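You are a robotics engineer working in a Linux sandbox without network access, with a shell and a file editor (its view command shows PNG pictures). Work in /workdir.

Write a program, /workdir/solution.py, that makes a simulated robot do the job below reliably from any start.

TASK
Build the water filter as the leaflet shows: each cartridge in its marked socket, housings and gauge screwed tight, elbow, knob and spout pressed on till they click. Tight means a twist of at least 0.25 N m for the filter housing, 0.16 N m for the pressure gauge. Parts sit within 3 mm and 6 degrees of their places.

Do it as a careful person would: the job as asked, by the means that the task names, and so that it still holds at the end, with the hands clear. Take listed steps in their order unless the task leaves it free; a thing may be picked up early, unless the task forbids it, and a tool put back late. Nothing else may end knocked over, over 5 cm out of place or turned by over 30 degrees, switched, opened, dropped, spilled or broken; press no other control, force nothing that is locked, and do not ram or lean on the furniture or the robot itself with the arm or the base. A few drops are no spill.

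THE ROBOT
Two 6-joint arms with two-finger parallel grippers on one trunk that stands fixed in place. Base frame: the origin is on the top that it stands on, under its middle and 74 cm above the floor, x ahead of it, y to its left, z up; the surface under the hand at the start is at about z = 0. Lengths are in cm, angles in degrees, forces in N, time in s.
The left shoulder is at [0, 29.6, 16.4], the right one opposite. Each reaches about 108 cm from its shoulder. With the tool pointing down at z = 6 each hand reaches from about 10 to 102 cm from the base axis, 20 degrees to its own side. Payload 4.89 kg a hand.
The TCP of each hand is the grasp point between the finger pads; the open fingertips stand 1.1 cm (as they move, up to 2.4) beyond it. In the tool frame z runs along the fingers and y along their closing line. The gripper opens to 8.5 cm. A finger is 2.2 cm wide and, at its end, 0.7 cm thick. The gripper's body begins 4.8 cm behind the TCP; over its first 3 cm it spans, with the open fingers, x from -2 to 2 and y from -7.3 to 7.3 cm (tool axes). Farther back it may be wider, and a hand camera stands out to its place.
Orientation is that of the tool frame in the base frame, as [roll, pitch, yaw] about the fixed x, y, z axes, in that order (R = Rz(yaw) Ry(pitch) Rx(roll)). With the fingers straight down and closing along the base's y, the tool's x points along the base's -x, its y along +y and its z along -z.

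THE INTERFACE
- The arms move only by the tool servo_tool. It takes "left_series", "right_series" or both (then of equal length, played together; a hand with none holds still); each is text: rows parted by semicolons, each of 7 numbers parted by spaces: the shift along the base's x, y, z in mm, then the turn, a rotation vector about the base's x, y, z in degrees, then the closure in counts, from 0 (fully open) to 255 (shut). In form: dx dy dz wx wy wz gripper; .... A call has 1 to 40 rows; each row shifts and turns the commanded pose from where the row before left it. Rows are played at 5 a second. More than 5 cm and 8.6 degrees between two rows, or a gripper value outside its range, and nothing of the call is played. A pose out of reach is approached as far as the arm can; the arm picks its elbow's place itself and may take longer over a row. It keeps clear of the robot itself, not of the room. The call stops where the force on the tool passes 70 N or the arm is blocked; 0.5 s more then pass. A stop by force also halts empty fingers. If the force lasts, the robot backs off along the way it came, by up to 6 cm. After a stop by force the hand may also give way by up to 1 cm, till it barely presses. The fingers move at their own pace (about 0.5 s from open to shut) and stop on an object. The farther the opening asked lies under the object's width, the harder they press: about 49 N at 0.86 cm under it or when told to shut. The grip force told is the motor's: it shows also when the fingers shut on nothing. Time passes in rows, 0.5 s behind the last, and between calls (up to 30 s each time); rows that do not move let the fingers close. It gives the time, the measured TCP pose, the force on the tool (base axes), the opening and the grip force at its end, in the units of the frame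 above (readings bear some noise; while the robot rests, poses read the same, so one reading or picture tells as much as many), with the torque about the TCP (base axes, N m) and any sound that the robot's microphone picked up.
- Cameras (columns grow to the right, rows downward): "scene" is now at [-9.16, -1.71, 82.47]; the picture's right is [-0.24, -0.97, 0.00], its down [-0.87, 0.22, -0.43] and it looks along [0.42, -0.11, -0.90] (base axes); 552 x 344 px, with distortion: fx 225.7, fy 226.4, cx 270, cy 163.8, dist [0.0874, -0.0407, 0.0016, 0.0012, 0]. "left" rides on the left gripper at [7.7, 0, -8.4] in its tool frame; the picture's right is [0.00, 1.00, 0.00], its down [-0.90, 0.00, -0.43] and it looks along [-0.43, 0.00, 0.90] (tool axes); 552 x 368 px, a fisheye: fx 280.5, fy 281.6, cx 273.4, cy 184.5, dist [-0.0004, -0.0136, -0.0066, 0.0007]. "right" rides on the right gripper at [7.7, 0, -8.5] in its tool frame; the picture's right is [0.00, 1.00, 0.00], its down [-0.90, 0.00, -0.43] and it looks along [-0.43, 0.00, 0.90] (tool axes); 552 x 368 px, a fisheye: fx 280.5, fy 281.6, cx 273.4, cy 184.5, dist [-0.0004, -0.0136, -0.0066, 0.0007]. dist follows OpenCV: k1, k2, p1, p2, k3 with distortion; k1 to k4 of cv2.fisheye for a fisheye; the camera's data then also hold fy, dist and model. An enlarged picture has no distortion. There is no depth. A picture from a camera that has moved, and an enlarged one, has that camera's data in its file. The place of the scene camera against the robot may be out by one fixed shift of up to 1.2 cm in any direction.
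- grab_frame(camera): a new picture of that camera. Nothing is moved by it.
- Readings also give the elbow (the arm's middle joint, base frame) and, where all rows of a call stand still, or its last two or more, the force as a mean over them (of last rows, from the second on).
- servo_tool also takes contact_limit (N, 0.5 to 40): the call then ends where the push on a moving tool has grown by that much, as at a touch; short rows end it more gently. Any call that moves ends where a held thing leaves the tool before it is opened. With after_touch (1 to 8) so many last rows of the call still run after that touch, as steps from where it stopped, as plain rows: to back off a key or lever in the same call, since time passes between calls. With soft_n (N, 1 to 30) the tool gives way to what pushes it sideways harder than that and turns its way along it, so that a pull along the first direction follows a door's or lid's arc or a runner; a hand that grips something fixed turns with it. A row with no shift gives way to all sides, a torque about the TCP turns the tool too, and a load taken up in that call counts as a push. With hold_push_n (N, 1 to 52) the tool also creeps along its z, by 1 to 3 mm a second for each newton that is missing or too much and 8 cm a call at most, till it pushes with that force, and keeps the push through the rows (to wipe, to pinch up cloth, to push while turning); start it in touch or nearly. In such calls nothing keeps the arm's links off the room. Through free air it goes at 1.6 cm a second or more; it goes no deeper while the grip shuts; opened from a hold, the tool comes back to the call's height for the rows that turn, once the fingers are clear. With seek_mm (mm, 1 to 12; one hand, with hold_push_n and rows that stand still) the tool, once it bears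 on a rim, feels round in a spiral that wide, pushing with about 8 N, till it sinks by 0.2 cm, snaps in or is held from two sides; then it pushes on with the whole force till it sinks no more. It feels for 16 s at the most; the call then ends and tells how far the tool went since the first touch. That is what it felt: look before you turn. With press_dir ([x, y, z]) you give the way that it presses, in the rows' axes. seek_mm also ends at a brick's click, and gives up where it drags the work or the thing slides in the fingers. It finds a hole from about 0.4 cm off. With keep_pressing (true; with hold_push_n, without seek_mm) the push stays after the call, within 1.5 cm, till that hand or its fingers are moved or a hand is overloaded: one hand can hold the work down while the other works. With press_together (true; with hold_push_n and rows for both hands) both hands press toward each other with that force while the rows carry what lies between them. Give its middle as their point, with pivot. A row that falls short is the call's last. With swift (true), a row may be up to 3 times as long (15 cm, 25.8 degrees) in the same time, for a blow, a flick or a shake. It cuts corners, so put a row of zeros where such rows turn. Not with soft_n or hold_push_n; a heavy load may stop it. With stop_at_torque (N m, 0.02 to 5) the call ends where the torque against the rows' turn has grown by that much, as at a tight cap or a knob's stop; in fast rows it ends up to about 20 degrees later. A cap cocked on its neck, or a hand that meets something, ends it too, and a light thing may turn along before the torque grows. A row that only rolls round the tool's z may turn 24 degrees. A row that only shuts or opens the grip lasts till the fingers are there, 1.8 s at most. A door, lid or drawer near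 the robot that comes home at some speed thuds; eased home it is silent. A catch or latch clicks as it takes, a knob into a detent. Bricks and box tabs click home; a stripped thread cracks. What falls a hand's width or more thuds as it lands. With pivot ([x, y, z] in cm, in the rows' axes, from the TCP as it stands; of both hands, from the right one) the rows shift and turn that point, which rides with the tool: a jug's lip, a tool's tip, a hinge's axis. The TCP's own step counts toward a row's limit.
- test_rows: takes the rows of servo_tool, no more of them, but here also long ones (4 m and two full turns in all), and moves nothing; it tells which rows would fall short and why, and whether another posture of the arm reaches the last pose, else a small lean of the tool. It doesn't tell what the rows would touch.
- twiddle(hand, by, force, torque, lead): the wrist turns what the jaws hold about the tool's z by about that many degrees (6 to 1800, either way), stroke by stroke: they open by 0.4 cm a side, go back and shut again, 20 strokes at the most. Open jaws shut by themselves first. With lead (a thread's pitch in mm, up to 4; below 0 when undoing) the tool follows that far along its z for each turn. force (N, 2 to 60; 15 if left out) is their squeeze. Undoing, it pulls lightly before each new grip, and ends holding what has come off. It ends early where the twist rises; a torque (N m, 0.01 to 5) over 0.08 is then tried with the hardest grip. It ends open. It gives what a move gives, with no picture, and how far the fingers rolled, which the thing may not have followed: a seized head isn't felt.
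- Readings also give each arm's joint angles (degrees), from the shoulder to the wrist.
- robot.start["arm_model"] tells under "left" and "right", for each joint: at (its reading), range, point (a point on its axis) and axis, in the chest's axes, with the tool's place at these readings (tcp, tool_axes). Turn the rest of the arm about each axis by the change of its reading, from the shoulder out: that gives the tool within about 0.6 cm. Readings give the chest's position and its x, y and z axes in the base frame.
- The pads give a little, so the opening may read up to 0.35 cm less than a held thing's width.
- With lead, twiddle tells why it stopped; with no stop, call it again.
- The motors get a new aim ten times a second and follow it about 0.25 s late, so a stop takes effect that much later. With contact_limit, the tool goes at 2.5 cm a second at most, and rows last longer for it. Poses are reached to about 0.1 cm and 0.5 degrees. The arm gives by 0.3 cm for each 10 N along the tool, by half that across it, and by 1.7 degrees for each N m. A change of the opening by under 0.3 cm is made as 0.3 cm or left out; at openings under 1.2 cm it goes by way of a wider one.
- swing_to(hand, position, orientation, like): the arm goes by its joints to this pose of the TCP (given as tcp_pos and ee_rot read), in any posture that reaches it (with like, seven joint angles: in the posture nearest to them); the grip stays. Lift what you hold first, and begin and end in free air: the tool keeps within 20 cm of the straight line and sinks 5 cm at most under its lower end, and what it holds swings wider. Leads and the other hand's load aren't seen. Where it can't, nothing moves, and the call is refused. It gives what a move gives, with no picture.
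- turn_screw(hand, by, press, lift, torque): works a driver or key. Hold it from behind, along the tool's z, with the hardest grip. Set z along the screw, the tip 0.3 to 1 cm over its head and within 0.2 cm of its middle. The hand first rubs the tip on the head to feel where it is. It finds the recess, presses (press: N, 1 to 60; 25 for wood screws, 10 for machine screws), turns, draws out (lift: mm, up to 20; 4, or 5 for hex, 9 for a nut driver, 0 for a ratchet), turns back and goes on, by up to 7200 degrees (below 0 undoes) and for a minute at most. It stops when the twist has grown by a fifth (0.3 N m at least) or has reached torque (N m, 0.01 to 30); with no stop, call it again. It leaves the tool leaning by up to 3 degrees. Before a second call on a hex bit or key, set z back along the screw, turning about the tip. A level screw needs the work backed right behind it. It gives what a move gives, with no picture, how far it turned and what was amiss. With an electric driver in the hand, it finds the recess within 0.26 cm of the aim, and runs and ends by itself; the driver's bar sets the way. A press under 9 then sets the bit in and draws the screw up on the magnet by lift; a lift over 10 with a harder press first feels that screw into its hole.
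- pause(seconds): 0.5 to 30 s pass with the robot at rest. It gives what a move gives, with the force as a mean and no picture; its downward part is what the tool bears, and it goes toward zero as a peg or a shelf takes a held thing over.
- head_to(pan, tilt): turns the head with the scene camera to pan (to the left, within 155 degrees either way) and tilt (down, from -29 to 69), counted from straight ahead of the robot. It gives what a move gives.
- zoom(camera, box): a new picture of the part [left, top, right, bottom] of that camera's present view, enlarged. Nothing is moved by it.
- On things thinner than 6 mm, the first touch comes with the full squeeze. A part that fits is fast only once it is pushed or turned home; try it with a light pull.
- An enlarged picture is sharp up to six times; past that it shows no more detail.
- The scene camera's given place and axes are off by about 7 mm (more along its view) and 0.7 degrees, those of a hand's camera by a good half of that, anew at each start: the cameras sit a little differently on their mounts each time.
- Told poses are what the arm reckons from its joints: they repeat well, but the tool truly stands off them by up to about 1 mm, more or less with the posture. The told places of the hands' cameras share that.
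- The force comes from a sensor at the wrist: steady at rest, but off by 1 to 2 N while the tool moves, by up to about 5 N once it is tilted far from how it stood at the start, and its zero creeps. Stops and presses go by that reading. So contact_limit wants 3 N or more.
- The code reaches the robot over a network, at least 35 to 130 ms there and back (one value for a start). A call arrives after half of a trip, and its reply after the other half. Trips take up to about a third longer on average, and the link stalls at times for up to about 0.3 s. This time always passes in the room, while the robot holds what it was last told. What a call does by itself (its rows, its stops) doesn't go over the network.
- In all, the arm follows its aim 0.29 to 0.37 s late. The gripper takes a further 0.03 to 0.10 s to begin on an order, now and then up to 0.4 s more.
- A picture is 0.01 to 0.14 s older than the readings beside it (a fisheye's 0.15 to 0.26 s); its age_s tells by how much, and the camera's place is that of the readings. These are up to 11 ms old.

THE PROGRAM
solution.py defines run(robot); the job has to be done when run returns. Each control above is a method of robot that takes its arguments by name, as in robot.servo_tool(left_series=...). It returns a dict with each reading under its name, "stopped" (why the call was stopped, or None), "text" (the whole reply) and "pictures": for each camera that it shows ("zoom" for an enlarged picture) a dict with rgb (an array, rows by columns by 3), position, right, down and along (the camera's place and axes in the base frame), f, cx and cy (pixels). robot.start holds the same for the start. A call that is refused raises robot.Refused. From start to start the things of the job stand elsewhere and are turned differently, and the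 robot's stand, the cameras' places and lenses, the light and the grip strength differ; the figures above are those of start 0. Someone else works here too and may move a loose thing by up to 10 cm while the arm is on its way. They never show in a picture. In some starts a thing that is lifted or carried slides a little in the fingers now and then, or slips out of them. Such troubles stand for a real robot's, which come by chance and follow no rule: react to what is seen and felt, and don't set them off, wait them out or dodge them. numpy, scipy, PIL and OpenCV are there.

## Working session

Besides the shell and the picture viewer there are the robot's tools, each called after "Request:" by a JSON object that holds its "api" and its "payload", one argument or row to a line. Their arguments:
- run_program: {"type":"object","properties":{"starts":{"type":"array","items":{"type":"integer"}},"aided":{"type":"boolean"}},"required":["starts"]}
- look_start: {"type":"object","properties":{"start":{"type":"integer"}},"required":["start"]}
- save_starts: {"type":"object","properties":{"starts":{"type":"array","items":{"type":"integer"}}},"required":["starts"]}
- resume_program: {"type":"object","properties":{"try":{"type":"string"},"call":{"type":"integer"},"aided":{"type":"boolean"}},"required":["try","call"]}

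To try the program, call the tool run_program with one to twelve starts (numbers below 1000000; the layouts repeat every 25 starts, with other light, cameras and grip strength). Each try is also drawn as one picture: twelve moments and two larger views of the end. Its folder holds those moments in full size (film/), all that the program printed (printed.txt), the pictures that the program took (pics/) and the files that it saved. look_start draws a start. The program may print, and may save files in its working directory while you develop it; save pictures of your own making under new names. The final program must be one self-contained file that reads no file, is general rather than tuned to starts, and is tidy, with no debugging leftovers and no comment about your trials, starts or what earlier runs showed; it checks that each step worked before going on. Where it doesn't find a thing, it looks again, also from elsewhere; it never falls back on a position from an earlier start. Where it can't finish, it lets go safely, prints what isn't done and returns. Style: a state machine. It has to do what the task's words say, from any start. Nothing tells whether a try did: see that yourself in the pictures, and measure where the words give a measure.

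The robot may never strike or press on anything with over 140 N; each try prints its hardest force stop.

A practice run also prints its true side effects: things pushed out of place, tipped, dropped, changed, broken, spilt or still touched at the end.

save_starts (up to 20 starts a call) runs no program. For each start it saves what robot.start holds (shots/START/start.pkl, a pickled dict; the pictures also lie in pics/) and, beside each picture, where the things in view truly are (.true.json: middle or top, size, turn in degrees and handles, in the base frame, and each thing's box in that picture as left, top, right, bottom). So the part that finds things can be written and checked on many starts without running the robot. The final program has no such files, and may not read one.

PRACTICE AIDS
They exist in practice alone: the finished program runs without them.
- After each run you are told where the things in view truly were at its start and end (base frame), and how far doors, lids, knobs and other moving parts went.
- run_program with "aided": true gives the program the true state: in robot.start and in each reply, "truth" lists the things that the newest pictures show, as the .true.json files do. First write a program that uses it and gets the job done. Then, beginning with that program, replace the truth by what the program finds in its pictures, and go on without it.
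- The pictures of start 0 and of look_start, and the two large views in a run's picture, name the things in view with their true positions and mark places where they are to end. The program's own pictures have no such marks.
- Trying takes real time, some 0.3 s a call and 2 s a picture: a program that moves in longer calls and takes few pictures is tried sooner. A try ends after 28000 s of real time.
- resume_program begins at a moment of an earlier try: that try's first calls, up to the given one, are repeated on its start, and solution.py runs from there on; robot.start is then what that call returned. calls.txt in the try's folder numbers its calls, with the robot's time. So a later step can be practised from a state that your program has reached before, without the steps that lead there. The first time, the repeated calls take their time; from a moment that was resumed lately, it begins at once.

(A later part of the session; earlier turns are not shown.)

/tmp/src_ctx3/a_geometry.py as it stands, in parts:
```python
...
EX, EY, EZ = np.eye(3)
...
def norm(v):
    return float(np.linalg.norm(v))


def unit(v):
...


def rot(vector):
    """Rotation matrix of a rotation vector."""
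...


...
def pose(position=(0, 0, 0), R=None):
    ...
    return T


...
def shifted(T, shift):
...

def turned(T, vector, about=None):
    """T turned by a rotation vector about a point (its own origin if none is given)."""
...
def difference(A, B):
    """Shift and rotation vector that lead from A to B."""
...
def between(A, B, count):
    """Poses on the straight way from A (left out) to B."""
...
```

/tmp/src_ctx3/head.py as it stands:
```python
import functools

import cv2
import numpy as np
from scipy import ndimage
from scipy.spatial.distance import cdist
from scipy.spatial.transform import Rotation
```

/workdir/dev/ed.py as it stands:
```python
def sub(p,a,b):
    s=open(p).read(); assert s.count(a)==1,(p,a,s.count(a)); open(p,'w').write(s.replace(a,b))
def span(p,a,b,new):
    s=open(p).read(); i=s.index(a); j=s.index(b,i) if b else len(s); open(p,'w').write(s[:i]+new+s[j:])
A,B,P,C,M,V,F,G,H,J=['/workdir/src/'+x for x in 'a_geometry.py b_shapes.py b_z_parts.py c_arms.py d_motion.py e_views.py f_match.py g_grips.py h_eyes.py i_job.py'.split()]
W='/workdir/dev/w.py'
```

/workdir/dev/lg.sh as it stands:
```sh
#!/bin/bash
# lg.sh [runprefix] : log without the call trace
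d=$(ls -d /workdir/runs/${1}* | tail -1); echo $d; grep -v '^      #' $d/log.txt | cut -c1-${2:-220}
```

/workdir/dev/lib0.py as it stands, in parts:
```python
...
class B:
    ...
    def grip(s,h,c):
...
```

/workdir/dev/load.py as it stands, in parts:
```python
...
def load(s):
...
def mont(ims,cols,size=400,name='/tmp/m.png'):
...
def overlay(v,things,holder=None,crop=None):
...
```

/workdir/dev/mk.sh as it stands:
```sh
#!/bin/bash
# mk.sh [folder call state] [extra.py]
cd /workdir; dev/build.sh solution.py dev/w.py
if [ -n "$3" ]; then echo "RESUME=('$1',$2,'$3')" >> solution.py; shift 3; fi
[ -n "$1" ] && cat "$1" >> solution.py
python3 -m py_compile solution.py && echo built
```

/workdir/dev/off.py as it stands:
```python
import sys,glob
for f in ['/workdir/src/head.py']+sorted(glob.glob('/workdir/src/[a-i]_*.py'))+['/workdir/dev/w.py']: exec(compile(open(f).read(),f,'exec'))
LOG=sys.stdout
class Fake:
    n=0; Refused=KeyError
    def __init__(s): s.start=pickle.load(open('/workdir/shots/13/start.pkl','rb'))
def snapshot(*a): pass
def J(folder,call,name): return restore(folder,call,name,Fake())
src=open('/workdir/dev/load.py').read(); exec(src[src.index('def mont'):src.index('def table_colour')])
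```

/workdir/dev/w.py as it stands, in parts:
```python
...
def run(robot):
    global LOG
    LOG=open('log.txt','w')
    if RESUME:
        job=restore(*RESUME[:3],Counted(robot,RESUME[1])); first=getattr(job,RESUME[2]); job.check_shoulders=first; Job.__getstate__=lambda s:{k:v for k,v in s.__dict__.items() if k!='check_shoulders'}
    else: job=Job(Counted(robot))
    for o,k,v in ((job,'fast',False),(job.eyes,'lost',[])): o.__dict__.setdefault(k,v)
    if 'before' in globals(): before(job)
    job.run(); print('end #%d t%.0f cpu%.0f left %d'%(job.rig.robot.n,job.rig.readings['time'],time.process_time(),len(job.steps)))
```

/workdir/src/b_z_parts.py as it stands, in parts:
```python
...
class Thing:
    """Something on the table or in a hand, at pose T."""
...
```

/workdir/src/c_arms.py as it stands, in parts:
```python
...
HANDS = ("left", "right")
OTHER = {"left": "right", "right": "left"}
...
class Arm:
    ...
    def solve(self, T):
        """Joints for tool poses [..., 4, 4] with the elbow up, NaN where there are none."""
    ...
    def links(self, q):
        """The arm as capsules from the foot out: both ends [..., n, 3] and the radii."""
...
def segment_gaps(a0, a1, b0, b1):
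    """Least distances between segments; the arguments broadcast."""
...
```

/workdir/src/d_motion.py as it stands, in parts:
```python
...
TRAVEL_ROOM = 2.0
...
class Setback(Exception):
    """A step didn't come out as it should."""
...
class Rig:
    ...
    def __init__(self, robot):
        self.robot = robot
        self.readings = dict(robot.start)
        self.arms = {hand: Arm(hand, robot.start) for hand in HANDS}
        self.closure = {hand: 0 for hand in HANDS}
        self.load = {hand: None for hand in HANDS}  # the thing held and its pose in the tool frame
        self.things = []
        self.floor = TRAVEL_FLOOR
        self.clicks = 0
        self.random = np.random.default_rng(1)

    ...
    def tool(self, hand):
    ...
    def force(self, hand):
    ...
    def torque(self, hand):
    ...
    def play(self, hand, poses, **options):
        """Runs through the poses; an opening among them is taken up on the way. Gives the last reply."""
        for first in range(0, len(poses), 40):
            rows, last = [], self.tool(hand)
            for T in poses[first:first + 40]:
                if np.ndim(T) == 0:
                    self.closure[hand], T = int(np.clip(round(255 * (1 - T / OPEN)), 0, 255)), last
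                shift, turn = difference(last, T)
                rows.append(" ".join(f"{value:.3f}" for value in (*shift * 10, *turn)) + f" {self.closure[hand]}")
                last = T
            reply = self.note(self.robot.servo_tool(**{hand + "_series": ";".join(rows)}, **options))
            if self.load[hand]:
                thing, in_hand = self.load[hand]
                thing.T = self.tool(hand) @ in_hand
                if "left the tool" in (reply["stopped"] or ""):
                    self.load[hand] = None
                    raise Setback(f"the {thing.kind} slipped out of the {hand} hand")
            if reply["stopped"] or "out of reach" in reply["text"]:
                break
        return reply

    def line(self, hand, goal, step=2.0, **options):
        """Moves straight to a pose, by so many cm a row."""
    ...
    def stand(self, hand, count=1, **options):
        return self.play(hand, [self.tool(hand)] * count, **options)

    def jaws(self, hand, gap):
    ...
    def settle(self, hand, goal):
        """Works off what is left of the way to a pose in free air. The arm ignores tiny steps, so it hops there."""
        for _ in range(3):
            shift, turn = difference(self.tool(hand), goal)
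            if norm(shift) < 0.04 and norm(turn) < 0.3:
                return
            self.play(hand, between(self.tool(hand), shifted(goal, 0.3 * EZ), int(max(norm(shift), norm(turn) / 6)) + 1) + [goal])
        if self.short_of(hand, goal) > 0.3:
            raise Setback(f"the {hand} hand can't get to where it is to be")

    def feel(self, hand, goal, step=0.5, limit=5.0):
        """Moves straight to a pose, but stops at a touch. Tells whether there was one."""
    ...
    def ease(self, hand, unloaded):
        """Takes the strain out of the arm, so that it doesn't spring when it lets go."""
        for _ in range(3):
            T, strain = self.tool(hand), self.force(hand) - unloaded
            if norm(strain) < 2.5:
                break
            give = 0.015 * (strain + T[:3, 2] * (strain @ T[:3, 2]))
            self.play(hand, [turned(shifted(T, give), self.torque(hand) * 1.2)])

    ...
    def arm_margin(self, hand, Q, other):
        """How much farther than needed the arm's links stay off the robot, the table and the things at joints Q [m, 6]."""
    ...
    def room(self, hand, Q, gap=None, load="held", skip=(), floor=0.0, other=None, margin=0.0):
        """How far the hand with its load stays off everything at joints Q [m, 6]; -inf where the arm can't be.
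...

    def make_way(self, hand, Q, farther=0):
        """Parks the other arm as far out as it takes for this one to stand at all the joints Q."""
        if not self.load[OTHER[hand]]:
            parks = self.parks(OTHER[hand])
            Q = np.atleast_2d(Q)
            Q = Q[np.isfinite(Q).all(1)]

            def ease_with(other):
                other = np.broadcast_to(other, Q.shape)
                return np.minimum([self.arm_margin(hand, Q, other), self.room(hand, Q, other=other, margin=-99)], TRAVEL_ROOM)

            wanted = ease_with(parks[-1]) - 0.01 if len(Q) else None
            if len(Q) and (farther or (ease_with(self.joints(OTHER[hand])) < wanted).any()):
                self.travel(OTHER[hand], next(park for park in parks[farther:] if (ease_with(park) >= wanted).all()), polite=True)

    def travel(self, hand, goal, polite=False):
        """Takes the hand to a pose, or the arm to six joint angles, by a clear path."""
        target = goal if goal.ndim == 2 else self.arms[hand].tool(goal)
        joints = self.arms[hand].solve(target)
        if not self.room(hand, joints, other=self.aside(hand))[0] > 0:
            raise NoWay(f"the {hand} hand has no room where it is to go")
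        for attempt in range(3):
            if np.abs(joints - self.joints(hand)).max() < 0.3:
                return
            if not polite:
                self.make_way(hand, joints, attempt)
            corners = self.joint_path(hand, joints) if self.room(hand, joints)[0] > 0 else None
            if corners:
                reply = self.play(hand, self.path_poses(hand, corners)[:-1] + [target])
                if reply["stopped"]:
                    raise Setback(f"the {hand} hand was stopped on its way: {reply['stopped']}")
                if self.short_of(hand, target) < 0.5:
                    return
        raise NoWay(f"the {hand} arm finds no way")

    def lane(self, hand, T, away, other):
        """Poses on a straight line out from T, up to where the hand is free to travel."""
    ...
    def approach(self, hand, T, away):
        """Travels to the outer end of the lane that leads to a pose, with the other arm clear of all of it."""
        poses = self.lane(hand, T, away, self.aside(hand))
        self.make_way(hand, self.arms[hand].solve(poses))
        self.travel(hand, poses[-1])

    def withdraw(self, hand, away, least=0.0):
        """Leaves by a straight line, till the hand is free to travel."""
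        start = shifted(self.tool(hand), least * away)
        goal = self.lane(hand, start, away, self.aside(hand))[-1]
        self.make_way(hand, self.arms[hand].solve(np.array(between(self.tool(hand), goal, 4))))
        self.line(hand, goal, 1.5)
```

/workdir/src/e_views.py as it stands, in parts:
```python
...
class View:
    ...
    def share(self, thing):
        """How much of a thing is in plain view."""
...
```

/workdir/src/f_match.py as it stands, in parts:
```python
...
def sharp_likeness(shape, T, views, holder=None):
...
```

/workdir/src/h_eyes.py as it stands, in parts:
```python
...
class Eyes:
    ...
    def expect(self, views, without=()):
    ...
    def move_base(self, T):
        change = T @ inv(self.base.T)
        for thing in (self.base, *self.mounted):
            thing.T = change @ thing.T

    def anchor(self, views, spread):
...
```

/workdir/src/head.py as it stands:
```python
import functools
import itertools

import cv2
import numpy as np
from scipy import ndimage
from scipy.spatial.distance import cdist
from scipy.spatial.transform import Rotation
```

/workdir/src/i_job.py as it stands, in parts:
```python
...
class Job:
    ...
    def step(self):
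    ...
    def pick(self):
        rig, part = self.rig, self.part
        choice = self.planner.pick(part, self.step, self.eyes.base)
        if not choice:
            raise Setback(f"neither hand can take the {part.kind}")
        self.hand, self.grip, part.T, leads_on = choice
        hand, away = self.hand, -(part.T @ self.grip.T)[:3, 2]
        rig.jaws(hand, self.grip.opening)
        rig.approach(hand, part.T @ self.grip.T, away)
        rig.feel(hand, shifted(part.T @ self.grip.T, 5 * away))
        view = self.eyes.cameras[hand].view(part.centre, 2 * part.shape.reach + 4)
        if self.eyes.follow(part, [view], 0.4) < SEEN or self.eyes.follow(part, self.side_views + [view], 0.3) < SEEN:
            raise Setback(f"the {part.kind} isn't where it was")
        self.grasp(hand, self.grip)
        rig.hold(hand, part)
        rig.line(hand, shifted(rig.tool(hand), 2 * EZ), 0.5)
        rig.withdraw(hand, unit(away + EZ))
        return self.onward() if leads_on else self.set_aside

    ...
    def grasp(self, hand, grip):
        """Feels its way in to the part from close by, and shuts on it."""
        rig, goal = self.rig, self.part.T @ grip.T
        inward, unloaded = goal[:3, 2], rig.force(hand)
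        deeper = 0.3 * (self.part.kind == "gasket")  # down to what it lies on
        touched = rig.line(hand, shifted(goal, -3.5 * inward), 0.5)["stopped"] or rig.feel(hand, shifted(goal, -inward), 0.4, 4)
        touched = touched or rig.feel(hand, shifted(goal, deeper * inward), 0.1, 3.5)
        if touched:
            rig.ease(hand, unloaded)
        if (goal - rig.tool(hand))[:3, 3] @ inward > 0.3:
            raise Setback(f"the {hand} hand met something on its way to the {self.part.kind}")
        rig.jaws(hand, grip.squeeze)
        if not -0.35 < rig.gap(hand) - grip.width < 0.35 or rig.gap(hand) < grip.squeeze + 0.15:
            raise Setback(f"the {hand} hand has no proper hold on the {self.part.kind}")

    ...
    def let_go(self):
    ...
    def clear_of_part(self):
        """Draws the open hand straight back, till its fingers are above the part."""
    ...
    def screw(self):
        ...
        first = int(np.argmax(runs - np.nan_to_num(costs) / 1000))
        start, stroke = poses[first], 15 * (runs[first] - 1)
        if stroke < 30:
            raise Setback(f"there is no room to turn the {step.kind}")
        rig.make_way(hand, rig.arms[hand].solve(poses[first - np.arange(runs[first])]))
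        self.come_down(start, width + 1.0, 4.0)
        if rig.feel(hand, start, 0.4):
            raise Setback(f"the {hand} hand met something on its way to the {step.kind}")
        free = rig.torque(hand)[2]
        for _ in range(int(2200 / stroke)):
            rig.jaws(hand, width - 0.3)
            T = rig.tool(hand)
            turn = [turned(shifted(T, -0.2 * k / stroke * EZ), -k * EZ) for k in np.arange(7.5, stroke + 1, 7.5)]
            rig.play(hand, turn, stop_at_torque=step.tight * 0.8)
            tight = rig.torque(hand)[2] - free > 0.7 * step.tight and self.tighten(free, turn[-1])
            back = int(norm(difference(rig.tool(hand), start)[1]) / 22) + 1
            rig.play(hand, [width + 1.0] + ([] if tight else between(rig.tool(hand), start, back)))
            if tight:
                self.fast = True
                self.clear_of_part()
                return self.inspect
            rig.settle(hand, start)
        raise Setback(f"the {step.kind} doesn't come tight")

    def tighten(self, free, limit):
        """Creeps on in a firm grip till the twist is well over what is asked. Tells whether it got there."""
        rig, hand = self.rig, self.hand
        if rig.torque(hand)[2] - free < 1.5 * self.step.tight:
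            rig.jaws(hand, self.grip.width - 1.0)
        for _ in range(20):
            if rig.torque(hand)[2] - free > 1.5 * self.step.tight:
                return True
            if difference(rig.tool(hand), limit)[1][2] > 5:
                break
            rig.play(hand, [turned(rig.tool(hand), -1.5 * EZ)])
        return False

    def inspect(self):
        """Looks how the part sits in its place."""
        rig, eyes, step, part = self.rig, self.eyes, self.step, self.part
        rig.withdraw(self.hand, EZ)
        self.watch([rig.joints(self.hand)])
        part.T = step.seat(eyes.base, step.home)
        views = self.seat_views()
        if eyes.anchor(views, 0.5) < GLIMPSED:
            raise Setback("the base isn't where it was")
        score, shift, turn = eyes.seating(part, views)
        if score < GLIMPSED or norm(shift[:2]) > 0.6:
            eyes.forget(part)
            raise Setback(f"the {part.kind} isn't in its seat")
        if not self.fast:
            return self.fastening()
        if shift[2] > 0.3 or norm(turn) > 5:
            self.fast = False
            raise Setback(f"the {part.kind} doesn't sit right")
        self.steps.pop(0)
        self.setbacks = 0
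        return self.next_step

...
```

View /tmp/m.png

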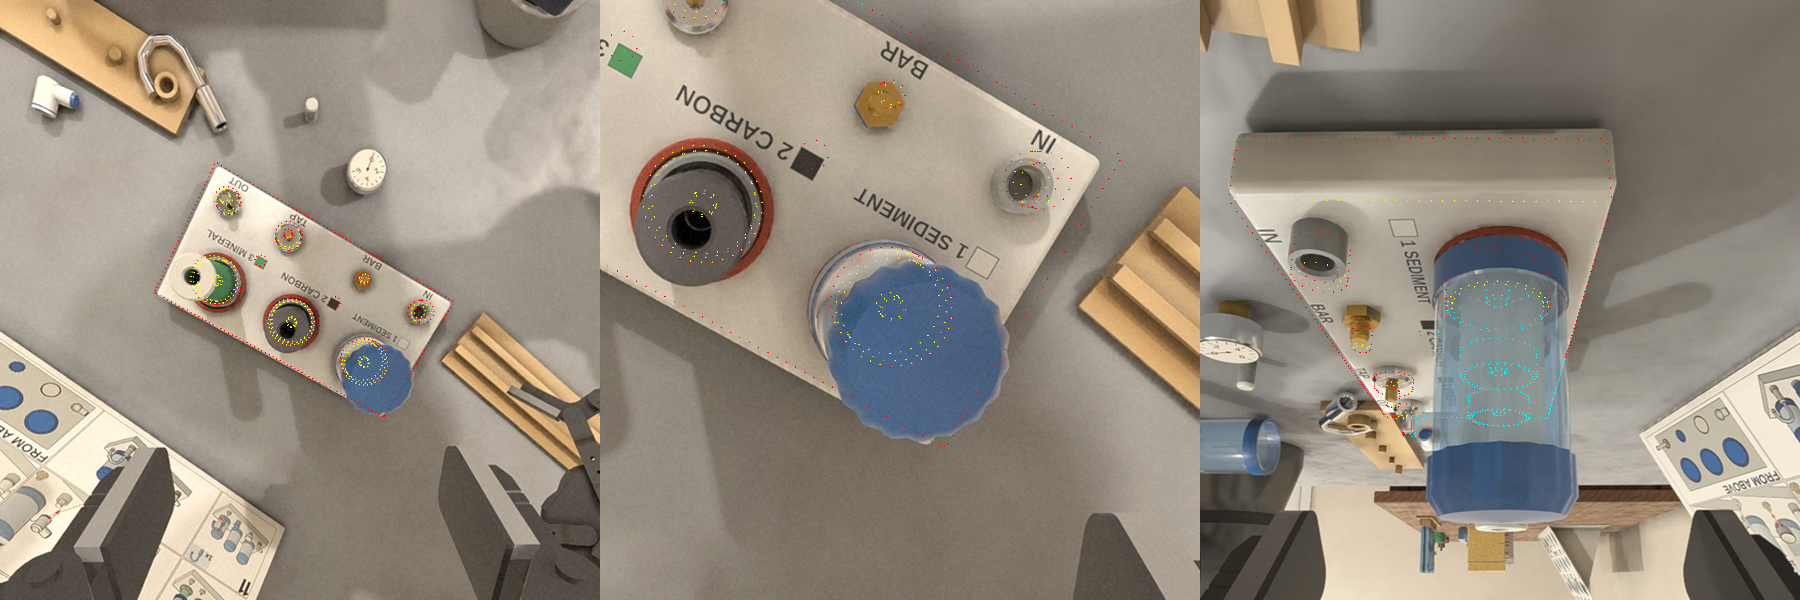

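```bash
cd /workdir && python3 - <<'E'
exec(open('/workdir/dev/ed.py').read())
sub(H,'''        for thing in (self.base, *self.mounted):
            thing.T = change @ thing.T
''','''        for thing in self.mounted:
            thing.T = change @ thing.T
        self.base.T = T
''')
sub(M,'''        self.closure = {hand: 0 for hand in HANDS}
''','''        self.aims = {hand: self.tool(hand) for hand in HANDS}  # the commanded poses, from which rows count
        self.closure = {hand: 0 for hand in HANDS}
''')
sub(M,'rows, last = [], self.tool(hand)','rows, last = [], self.aims[hand]')
sub(M,'''            if self.load[hand]:
                thing, in_hand = self.load[hand]
''','''            shift, turn = difference(last, self.tool(hand))
            arrived = not reply["stopped"] and "hold_push_n" not in options and norm(shift) < 0.2 and norm(turn) < 0.8
            self.aims[hand] = shifted(last, shift / 2) if arrived else self.tool(hand)
            if self.load[hand]:
                thing, in_hand = self.load[hand]
''')
sub(M,'return self.play(hand, [self.tool(hand)] * count, **options)','return self.play(hand, [self.aims[hand]] * count, **options)')
sub(M,'''        for _ in range(3):
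            shift, turn = difference(self.tool(hand), goal)
            if norm(shift) < 0.04 and norm(turn) < 0.3:''','''        for _ in range(3):
            shift, turn = difference(self.tool(hand), goal)
            if norm(shift[:2]) < 0.05 and abs(shift[2]) < 0.15 and norm(turn) < 0.7:''')
sub(M,'''            T, strain = self.tool(hand), self.force(hand) - unloaded
            if norm(strain) < 2.5:''','''            T, strain = self.aims[hand], self.force(hand) - unloaded
            if norm(strain) < 3.5:''')
span(M,'    def make_way(','    def travel(','''    def make_way(self, hand, Q, farther=0, berth=0.0):
        """Parks the other arm as far out as it takes for this one to stand at all the joints Q, or if within a berth."""
        other, Q = OTHER[hand], np.atleast_2d(Q)
        Q = Q[np.isfinite(Q).all(1)]
        if self.load[other] or not len(Q):
            return

        def ease_with(joints):
            joints = np.broadcast_to(joints, Q.shape)
            return np.minimum([self.arm_margin(hand, Q, joints), self.room(hand, Q, other=joints, margin=-99)], TRAVEL_ROOM)

        parks, now = self.parks(other), self.joints(other)
        (a, b, r), (c, d, _) = self.arms[hand].links(Q), self.arms[other].links(now)
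        near = (segment_gaps(a[:, :, None], b[:, :, None], c[3:], d[3:]) - r[:, None] - r[3:]).min() < berth
        wanted = ease_with(parks[-1]) - 0.01
        if farther or (berth and near and np.abs(now - parks).max(1).min() > 1) or (ease_with(now) < wanted).any():
            self.travel(other, next(park for park in parks[farther:] if (ease_with(park) >= wanted).all()), polite=True)

''')
sub(M,'''        self.make_way(hand, self.arms[hand].solve(poses))
        self.travel(hand, poses[-1])''','''        self.make_way(hand, self.arms[hand].solve(poses), berth=8.0)
        self.travel(hand, poses[-1])''')
sub(M,'''        self.make_way(hand, self.arms[hand].solve(np.array(between(self.tool(hand), goal, 4))))
        self.line(hand, goal, 1.5)''','''        try:
            self.make_way(hand, self.arms[hand].solve(np.array(between(self.tool(hand), goal, 4))))
        except NoWay:
            goal = self.lane(hand, start, away, None)[-1]
        self.line(hand, goal, 1.5)''')
sub(J,'''        rig.line(hand, shifted(rig.tool(hand), 2 * EZ), 0.5)
        rig.withdraw(hand, unit(away + EZ))
''','''        if rig.feel(hand, shifted(rig.tool(hand), 2 * EZ), 0.4, 7):
            self.let_go()
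            raise Setback(f"the {part.kind} is stuck")
        rig.withdraw(hand, unit(away + EZ))
''')
sub(J,'''        inward, unloaded = goal[:3, 2], rig.force(hand)
''','''        inward, self.unloaded = goal[:3, 2], rig.force(hand)
''')
sub(J,'''            rig.ease(hand, unloaded)
''','''            rig.ease(hand, self.unloaded)
''')
span(J,'        free = rig.torque(hand)[2]\n','    def inspect(self):','''        free = rig.torque(hand)[2]
        for _ in range(int(2200 / stroke)):
            rig.jaws(hand, width - 0.3)
            T = rig.aims[hand]
            turn = [turned(shifted(T, -0.1 * k / stroke * EZ), -k * EZ) for k in np.arange(7.5, stroke + 1, 7.5)]
            if rig.play(hand, turn, stop_at_torque=0.8 * step.tight)["stopped"]:
                self.fast = self.tighten(free, turn[-1])
            else:  # a hand that is off the part's axis is dragged round it
                orbit = (rot(-stroke * EZ) - np.eye(3))[:2, :2]
                off = np.linalg.solve(orbit, (rig.tool(hand) - T)[:2, 3]) * min(stroke / 150, 1) ** 2
                start = shifted(start, -np.append(off, 0).clip(-0.1, 0.1))
            rig.aims[hand] = rig.aims[hand] if self.fast else turned(turn[-1], difference(turn[-1], rig.tool(hand))[1] * EZ)
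            rig.jaws(hand, width + 1.0)
            if self.fast:
                self.clear_of_part()
                return self.inspect
            rig.play(hand, between(rig.tool(hand), start, int(stroke / 22) + 1))
            rig.settle(hand, start)
        raise Setback(f"the {step.kind} doesn't come tight")

    def tighten(self, free, limit):
        """Creeps on in a firm grip till the twist is well over what is asked. Tells whether it got there."""
        rig, hand = self.rig, self.hand
        rig.jaws(hand, self.grip.width - 1.0)
        for _ in range(16):
            rig.play(hand, [turned(rig.aims[hand], -1.2 * EZ)])
            if rig.torque(hand)[2] - free > 1.5 * self.step.tight:
                return True
            if difference(rig.tool(hand), limit)[1][2] > 8:
                break
        return False

''')
# the commanded pose after a free stroke is its last row
sub(J,'''                start = shifted(start, -np.append(off, 0).clip(-0.1, 0.1))
            rig.aims[hand] = rig.aims[hand] if self.fast else turned(turn[-1], difference(turn[-1], rig.tool(hand))[1] * EZ)
''','''                start, rig.aims[hand] = shifted(start, -np.append(off, 0).clip(-0.1, 0.1)), turn[-1]
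''')
sub(J,'''            rig.jaws(hand, width + 1.0)
            if self.fast:
                self.clear_of_part()
                return self.inspect
            rig.play(hand, between(rig.tool(hand), start, int(stroke / 22) + 1))
''','''            rig.play(hand, [width + 1.0] + ([] if self.fast else between(rig.aims[hand], start, int(stroke / 22) + 1)))
            if self.fast:
                self.clear_of_part()
                return self.inspect
''')
sub(W,"    if 'before' in globals()","""    job.rig.__dict__.setdefault('aims',{h:job.rig.tool(h) for h in HANDS})
    if job.eyes.base:
        for th in job.rig.things: u,_,vt=np.linalg.svd(th.T[:3,:3]); th.T=pose(th.T[:3,3],u@vt)
    if 'before' in globals()""")
E
grep -n "self.grip.width - 1.0" src/i_job.py; sed -i 's/rig.jaws(hand, self.grip.width - 1.0)/rig.jaws(hand, HOLDS[self.step.kind]["top"][0] - 1.0)/' src/i_job.py; dev/mk.sh 027 452 screw
```

```text
371:        rig.jaws(hand, self.grip.width - 1.0)
built
```

Request:
{"api": "resume_program", "payload": {
  "try": "027_start13",
  "call": 452,
  "aided": true
}}

```text
start 13: the program ran to its end; ended at 1471 s after 259 calls; force stops 0; side effects: wf strainer is still touched; picture: runs/028_start13/film.png
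truly, at the start (base frame, cm): filter base middle [35.9, -4.1, 2.7], turned -90.0 degrees; rubber gasket middle [33.8, 33.5, 1.8], turned -99.0 degrees; sediment cartridge middle [47.0, 8.6, 5.0], turned -65.0 degrees; rubber gasket middle [32.4, 25.1, 1.8], turned -99.0 degrees; carbon cartridge middle [23.0, 21.0, 5.0], turned 150.0 degrees; rubber gasket middle [31.0, 16.7, 1.8], turned -99.0 degrees; mineral cartridge middle [47.2, -13.4, 5.0], turned -80.0 degrees; mesh strainer middle [19.7, -12.3, 1.3], turned -30.0 degrees; filter housing middle [40.9, -28.1, 2.9], turned -20.0 degrees; filter housing middle [40.2, -43.1, 2.9], turned -137.0 degrees; inlet elbow middle [31.3, -34.4, 0.9], turned -80.0 degrees; pressure gauge middle [22.1, -4.8, 1.5], turned -22.0 degrees; tap knob middle [43.5, -55.2, 1.4], turned 19.0 degrees; swan-neck spout middle [24.4, -24.4, 1.5], turned -33.0 degrees; water filter leaflet middle [67.2, -14.6, 13.3], turned -98.0 degrees; gasket rest middle [32.4, 25.1, 0.8], turned -99.0 degrees
truly, at the end (base frame, cm): filter base middle [35.7, -4.1, 2.7], turned -91.0 degrees; rubber gasket middle [38.4, -12.6, 3.2], turned -3.0 degrees; sediment cartridge middle [38.6, 4.3, 8.0], turned -166.0 degrees; rubber gasket middle [38.4, -4.1, 3.2], turned -104.0 degrees; carbon cartridge middle [38.5, -4.1, 8.0], turned 110.0 degrees; rubber gasket middle [38.6, 4.3, 3.2], turned 10.0 degrees; mineral cartridge middle [38.3, -12.6, 8.0], turned 166.0 degrees; mesh strainer middle [34.2, 80.0, 35.2], turned 135.0 degrees; filter housing middle [38.6, 4.3, 8.8], turned 54.0 degrees; filter housing middle [38.5, -4.1, 8.8], turned 173.0 degrees; filter housing middle [38.3, -12.5, 8.8], turned 39.0 degrees; inlet elbow middle [31.3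, -34.4, 0.9], turned -80.0 degrees; pressure gauge middle [22.1, -4.8, 1.5], turned -22.0 degrees; tap knob middle [43.5, -55.2, 1.4], turned 19.0 degrees; swan-neck spout middle [24.4, -24.4, 1.5], turned -33.0 degrees
  in aim #698
setback: the strainer won't stay over its seat
  in pass_over #702
setback: the hands can't meet to pass on the strainer
  in pass_over #703
setback: the hands can't meet to pass on the strainer
  in set_aside #704
setback: there is no place to put down the strainer
  in pass_over #706
setback: the hands can't meet to pass on the strainer
  in pass_over #707
setback: the hands can't meet to pass on the strainer
  in set_aside #708
setback: there is no place to put down the strainer
  in pass_over #709
setback: the hands can't meet to pass on the strainer
  in set_aside #709
setback: there is no place to put down the strainer
not done: strainer, elbow, gauge, knob, spout
end #711 t1471 cpu37 left 5
```

```bash
cd /workdir; dev/lg.sh 028 150 | grep -v "^NEXT\|^LOCATE\|anchor\|follow" | sed 's/  */ /g' | tail -100
```

```text
/workdir/runs/028_start13
SCREW #452 t920 cpu1 housing
INSPECT #487 t996 cpu1 housing
 seating #491 housing 0.56 views 2 off [-0.05 0.06 0.06] [0.2 0.1 0. ] err [-0.01 0.04 -0.01]
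PICK #493 t1010 cpu3 housing
 pick #493 left foot lean 45 on True
PASS_OVER #505 t1043 cpu6 housing
 meeting #505 lean 0 at [53.69 24.64 15.95]
 weigh_up #511 0.66 views 2 in-hand change [0.12 0.01 0.15] [-0.5 -0.2 0.5] foot [53.59 24.48 15.93] err [-0.16 -0.06 0.04]
 weigh_up #514 0.66 views 2 in-hand change [-0.01 -0.03 -0. ] [-0.1 -0.2 0.1] foot [53.62 24.48 15.92] err [-0.15 -0.06 0.02]
CARRY #521 t1080 cpu9 housing
AIM #523 t1095 cpu11 housing
 weigh_up #525 0.54 views 2 in-hand change [-0.15 -0.02 0.14] [-0.3 0.3 -0. ] foot [38.58 -3.96 15.33] err [ 0. 0.08 -0.02]
 weigh_up #532 0.58 views 2 in-hand change [ 0.04 0.03 -0.01] [ 0.1 -0.1 0. ] foot [38.54 -4.1 5.49] err [-0.09 0.02 0.04]
INSERT #535 t1110 cpu13 housing
SCREW #543 t1123 cpu13 housing
INSPECT #575 t1197 cpu14 housing
 seating #579 housing 0.64 views 2 off [-0.04 0.05 0.03] [ 0.3 0.1 -0. ] err [-0.07 -0.06 -0.02]
PICK #582 t1216 cpu16 housing
 pick #582 right side lean 0 on True
PASS_OVER #592 t1236 cpu19 housing
 meeting #592 lean 0 at [48. 20.22 14.22]
 weigh_up #597 0.61 views 2 in-hand change [ 0.06 -0.06 0.02] [ 0. -0. 0.2] foot [48.12 20.2 14.17] err [ 0.06 -0.11 -0.05]
 weigh_up #600 0.56 views 2 in-hand change [ 0.01 -0.01 -0.03] [-0. 0. -0.3] foot [48.14 20.18 14.19] err [ 0.05 -0.13 -0.04]
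CARRY #607 t1265 cpu22 housing
AIM #610 t1285 cpu22 housing
 weigh_up #612 0.54 views 2 in-hand change [-0.04 -0.17 -0.14] [ 0.6 -0.5 -0. ] foot [ 38.3 -12.77 15.64] err [-0.19 0.12 0.09]
 weigh_up #616 0.52 views 2 in-hand change [-0.09 0.01 0.08] [ 0.1 -0. 0. ] foot [ 38.41 -12.59 5.4 ] err [-0.09 0.05 -0.05]
INSERT #618 t1295 cpu24 housing
SCREW #624 t1308 cpu25 housing
INSPECT #659 t1383 cpu25 housing
 seating #663 housing 0.52 views 2 off [0.05 0. 0.04] [0. 0.3 0. ] err [-0.03 0.04 -0.02]
PICK #665 t1391 cpu27 strainer
 pick #665 left top lean 0 on True
CARRY #676 t1419 cpu28 strainer
AIM #678 t1428 cpu29 strainer
 weigh_up #680 0.39 views 2 in-hand change [ 1.42 -0.19 -2.3 ] [ 1.1 13.5 0. ] foot [29.94 7.08 14.77] err [-1.15 0.12 2.13]
 weigh_up #686 0.37 views 2 in-hand change [ 0.74 -0.04 -0.55] [ 2.3 23.3 -0.1] foot [30.48 7.01 5.88] err [-2.01 0.31 2.17]
 weigh_up #692 0.33 views 2 in-hand change [0.19 0.24 0.02] [-6.3 13.4 5.6] foot [31.19 7.05 5.35] err [-2.46 0.49 1. ]
 weigh_up #695 0.31 views 2 in-hand change [-0.48 0.04 0.32] [ -0.3 -14.3 2.4] foot [31.86 6.76 5.66] err [-2.46 0.59 0.52]
 weigh_up #698 0.32 views 2 in-hand change [-0.61 -0.15 0.43] [ 4.4 -16.6 -0.6] foot [31.99 6.52 5.43] err [-1.85 0.49 1.08]
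 !! Setback("the strainer won't stay over its seat") [('aim', 1981)]
RECOVER #698 t1447 cpu34 strainer
PASS_OVER #702 t1454 cpu34 strainer
 !! Setback("the hands can't meet to pass on the strainer") [('pass_over', 1890), ('meeting', 1484)]
RECOVER #702 t1454 cpu34 strainer
PASS_OVER #703 t1454 cpu35 strainer
 !! Setback("the hands can't meet to pass on the strainer") [('pass_over', 1890), ('meeting', 1484)]
RECOVER #703 t1454 cpu35 strainer
SET_ASIDE #704 t1454 cpu35 strainer
 !! Setback('there is no place to put down the strainer') [('set_aside', 1911), ('resting_place', 1500)]
RECOVER #704 t1454 cpu35 strainer
PASS_OVER #706 t1457 cpu36 strainer
 !! Setback("the hands can't meet to pass on the strainer") [('pass_over', 1890), ('meeting', 1484)]
RECOVER #706 t1457 cpu36 strainer
PASS_OVER #707 t1457 cpu36 strainer
 !! Setback("the hands can't meet to pass on the strainer") [('pass_over', 1890), ('meeting', 1484)]
RECOVER #707 t1457 cpu36 strainer
SET_ASIDE #708 t1457 cpu37 strainer
 !! Setback('there is no place to put down the strainer') [('set_aside', 1911), ('resting_place', 1500)]
RECOVER #708 t1457 cpu37 strainer
PASS_OVER #709 t1457 cpu37 strainer
 !! Setback("the hands can't meet to pass on the strainer") [('pass_over', 1890), ('meeting', 1484)]
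GIVE_UP #709 t1457 cpu37 strainer
SET_ASIDE #709 t1457 cpu37 strainer
 !! Setback('there is no place to put down the strainer') [('set_aside', 1911), ('resting_place', 1500)]
FINISH #709 t1457 cpu37 strainer
```

```bash
cd /workdir; sed -n '/^SCREW #543/,/^INSPECT #575/p' runs/028*/log.txt | sed 's/  */ /g; s/the commanded pose.*//; s/stopped in row//' | cut -c1-150 | tail -22; sed -n '/^PICK #665/,/^CARRY #676/p' runs/028*/log.txt | sed 's/  */ /g' | cut -c1-150 | tail -8; cat > /tmp/d.py <<'E'
exec(open('/workdir/dev/off.py').read())
j0=J('028',678,'aim'); ih=j0.rig.load['left'][1]; print(ih[:3,3])
j=J('028',698,'failed'); ims=[]
for v in j.recent[:4]:
    p=Thing('strainer',v.tools['left']@ih); j.eyes.expect([v],[j.part]); ims.append(overlay(v,[p],crop=3.5)); print(v.camera.name,v.share(p),sharp_likeness(p.shape,p.T,[v]))
for v in j.recent[:4]: ims.append(v.rgb)
mont(ims,4,420)
E
python3 /tmp/d.py
```

```text
 #555 r n20 stop_a=0.2 [38.63, -4.09, 13.6] [-179.8, 0.0, 74.6] F [-0.1, -3.7, 4.4] T [-0.01, -0.08, 0.02] g 5.59 17.2 
 #556 r n8 [38.6, -4.01, 13.56] [-179.9, -0.1, -135.0] F [0.0, 0.3, 0.3] T [-0.05, 0.0, -0.03] g 6.75 0.1 
 #557 r n1 [38.64, -4.04, 13.57] [-179.8, -0.1, -135.0] F [1.7, -3.6, 1.4] T [-0.01, 0.04, -0.03] g 5.56 17.1 
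 #558 r n20 stop_a=0.2 [38.62, -4.04, 13.48] [-179.9, 0.0, 74.7] F [0.4, -4.9, 2.9] T [0.08, -0.06, 0.01] g 5.59 17.5 
 #559 r n8 [38.59, -3.98, 13.45] [-179.9, 0.0, -134.8] F [0.1, -1.0, 0.2] T [0.13, 0.01, -0.02] g 6.75 0.0 
 #560 r n2 [38.53, -4.1, 13.68] [-179.9, 0.0, -135.5] F [-0.4, -0.3, 0.2] T [0.06, -0.06, -0.04] g 6.75 0.1 
 #561 r n2 [38.62, -4.04, 13.63] [-179.9, -0.1, -135.5] F [-0.8, -0.3, 1.2] T [0.03, -0.12, -0.02] g 6.75 0.0 
 #562 r n1 [38.63, -4.04, 13.64] [-179.9, 0.0, -135.5] F [-1.0, -0.3, 1.3] T [0.06, -0.13, -0.02] g 5.59 17.6 
 #563 r n20 stop_a=0.2 [38.63, -4.05, 13.55] [-179.9, 0.0, 74.5] F [-0.6, -0.6, 3.9] T [0.01, -0.01, 0.02] g 5.59 18.0 
 #564 r n8 [38.61, -4.04, 13.6] [179.8, 0.0, -135.3] F [-0.1, -0.2, 0.8] T [0.04, -0.01, -0.03] g 6.75 0.0 
 #565 r n1 [38.62, -4.05, 13.62] [179.9, 0.0, -135.3] F [0.2, -0.2, 1.3] T [0.09, 0.03, -0.08] g 5.56 16.6 
 #566 r n20 stop_a=0.2 [38.64, -4.05, 13.52] [179.9, 0.1, 74.6] F [-0.3, -0.9, 4.4] T [0.13, 0.03, 0.02] g 5.56 17.3 
 #567 r n8 [38.63, -4.05, 13.49] [179.8, 0.1, -135.4] F [0.1, 0.1, 0.6] T [-0.02, 0.01, -0.03] g 6.75 0.0 
 #568 r n2 [38.63, -4.05, 13.58] [179.8, 0.1, -135.6] F [0.2, -0.2, 0.8] T [0.03, 0.02, -0.03] g 6.72 0.0 
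 #569 r n1 [38.64, -4.06, 13.59] [179.8, 0.1, -135.1] F [-0.2, 0.0, 1.4] T [-0.09, -0.04, 0.01] g 5.56 17.6 
 #570 r n20 stop_a=0.2 [38.63, -4.06, 13.53] [179.9, 0.1, 130.0] F [-0.4, 0.6, 0.2] T [0.2, -0.39, -0.13] g 5.59 17.8 [' 15 (right hand): the torque g
 #571 r n1 [38.6, -4.08, 13.53] [179.9, 0.1, 130.0] F [-0.4, 0.3, 2.3] T [-0.67, 0.8, -0.3] g 5.59 60.3 
 #572 r n1 [38.56, -4.11, 13.54] [180.0, 0.1, 129.7] F [2.3, 0.2, -4.8] T [1.12, -0.81, -0.32] g 5.59 59.8 
 #573 r n1 [38.53, -4.13, 13.54] [-179.9, 0.1, 129.3] F [-5.5, -4.8, 2.2] T [0.33, -0.24, 0.44] g 5.59 59.6 
 #574 r n1 [38.51, -4.14, 13.53] [-179.9, 0.1, 129.1] F [-0.3, -0.5, 0.9] T [0.08, -0.05, -0.03] g 6.8 0.2 
 #575 r n6 [38.66, -4.09, 19.49] [-179.9, 0.1, 128.1] F [-0.6, -1.0, 0.4] T [0.14, -0.08, -0.04] g 6.8 0.2 
INSPECT #575 t1197 cpu14 housing
 follow #670 strainer 0.82 views 2 at [ 19.72 -12.26 1.21] moved [ 0.02 -0.04 -0.09] [0.6 0.2 0. ] err [ 0.02 0.04 -0.09]
 #671 l n4 [19.68, -12.33, 7.56] [180.0, -0.2, 103.5] F [0.0, -0.3, -0.1] T [0.05, 0.04, 0.0] g 2.81 0.0 
 #672 l n7 contac=4 [19.73, -12.23, 5.02] [180.0, -0.2, 103.5] F [-0.6, -0.3, -0.1] T [0.05, -0.02, -0.01] g 2.81 0.1 
 #673 l n10 contac=3.5 [19.73, -12.25, 4.05] [180.0, -0.2, 103.5] F [-0.1, -0.4, -0.3] T [0.07, 0.04, -0.01] g 2.81 0.0 
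 #674 l n1 [19.73, -12.25, 4.05] [180.0, -0.2, 103.5] F [0.2, -0.3, -0.2] T [0.05, 0.08, -0.01] g 1.19 52.4 
 #675 l n6 contac=7 [19.78, -12.19, 6.02] [180.0, -0.2, 103.5] F [-0.2, -0.4, -0.7] T [0.07, 0.03, -0.04] g 1.19 51.9 
 #676 l n8 [19.74, -12.19, 17.01] [-180.0, -0.5, 103.5] F [0.0, -0.7, -1.1] T [0.12, 0.06, -0.02] g 1.19 52.0 
CARRY #676 t1419 cpu28 strainer
[-0.02 -0.02  4.14]
left 0.5555555555555556 0.25803637728132595
right 0.2222222222222222 0.04297505937862738
left 0.4444444444444444 0.17347990499309024
right 0.05555555555555555 0.040923459708735704
```

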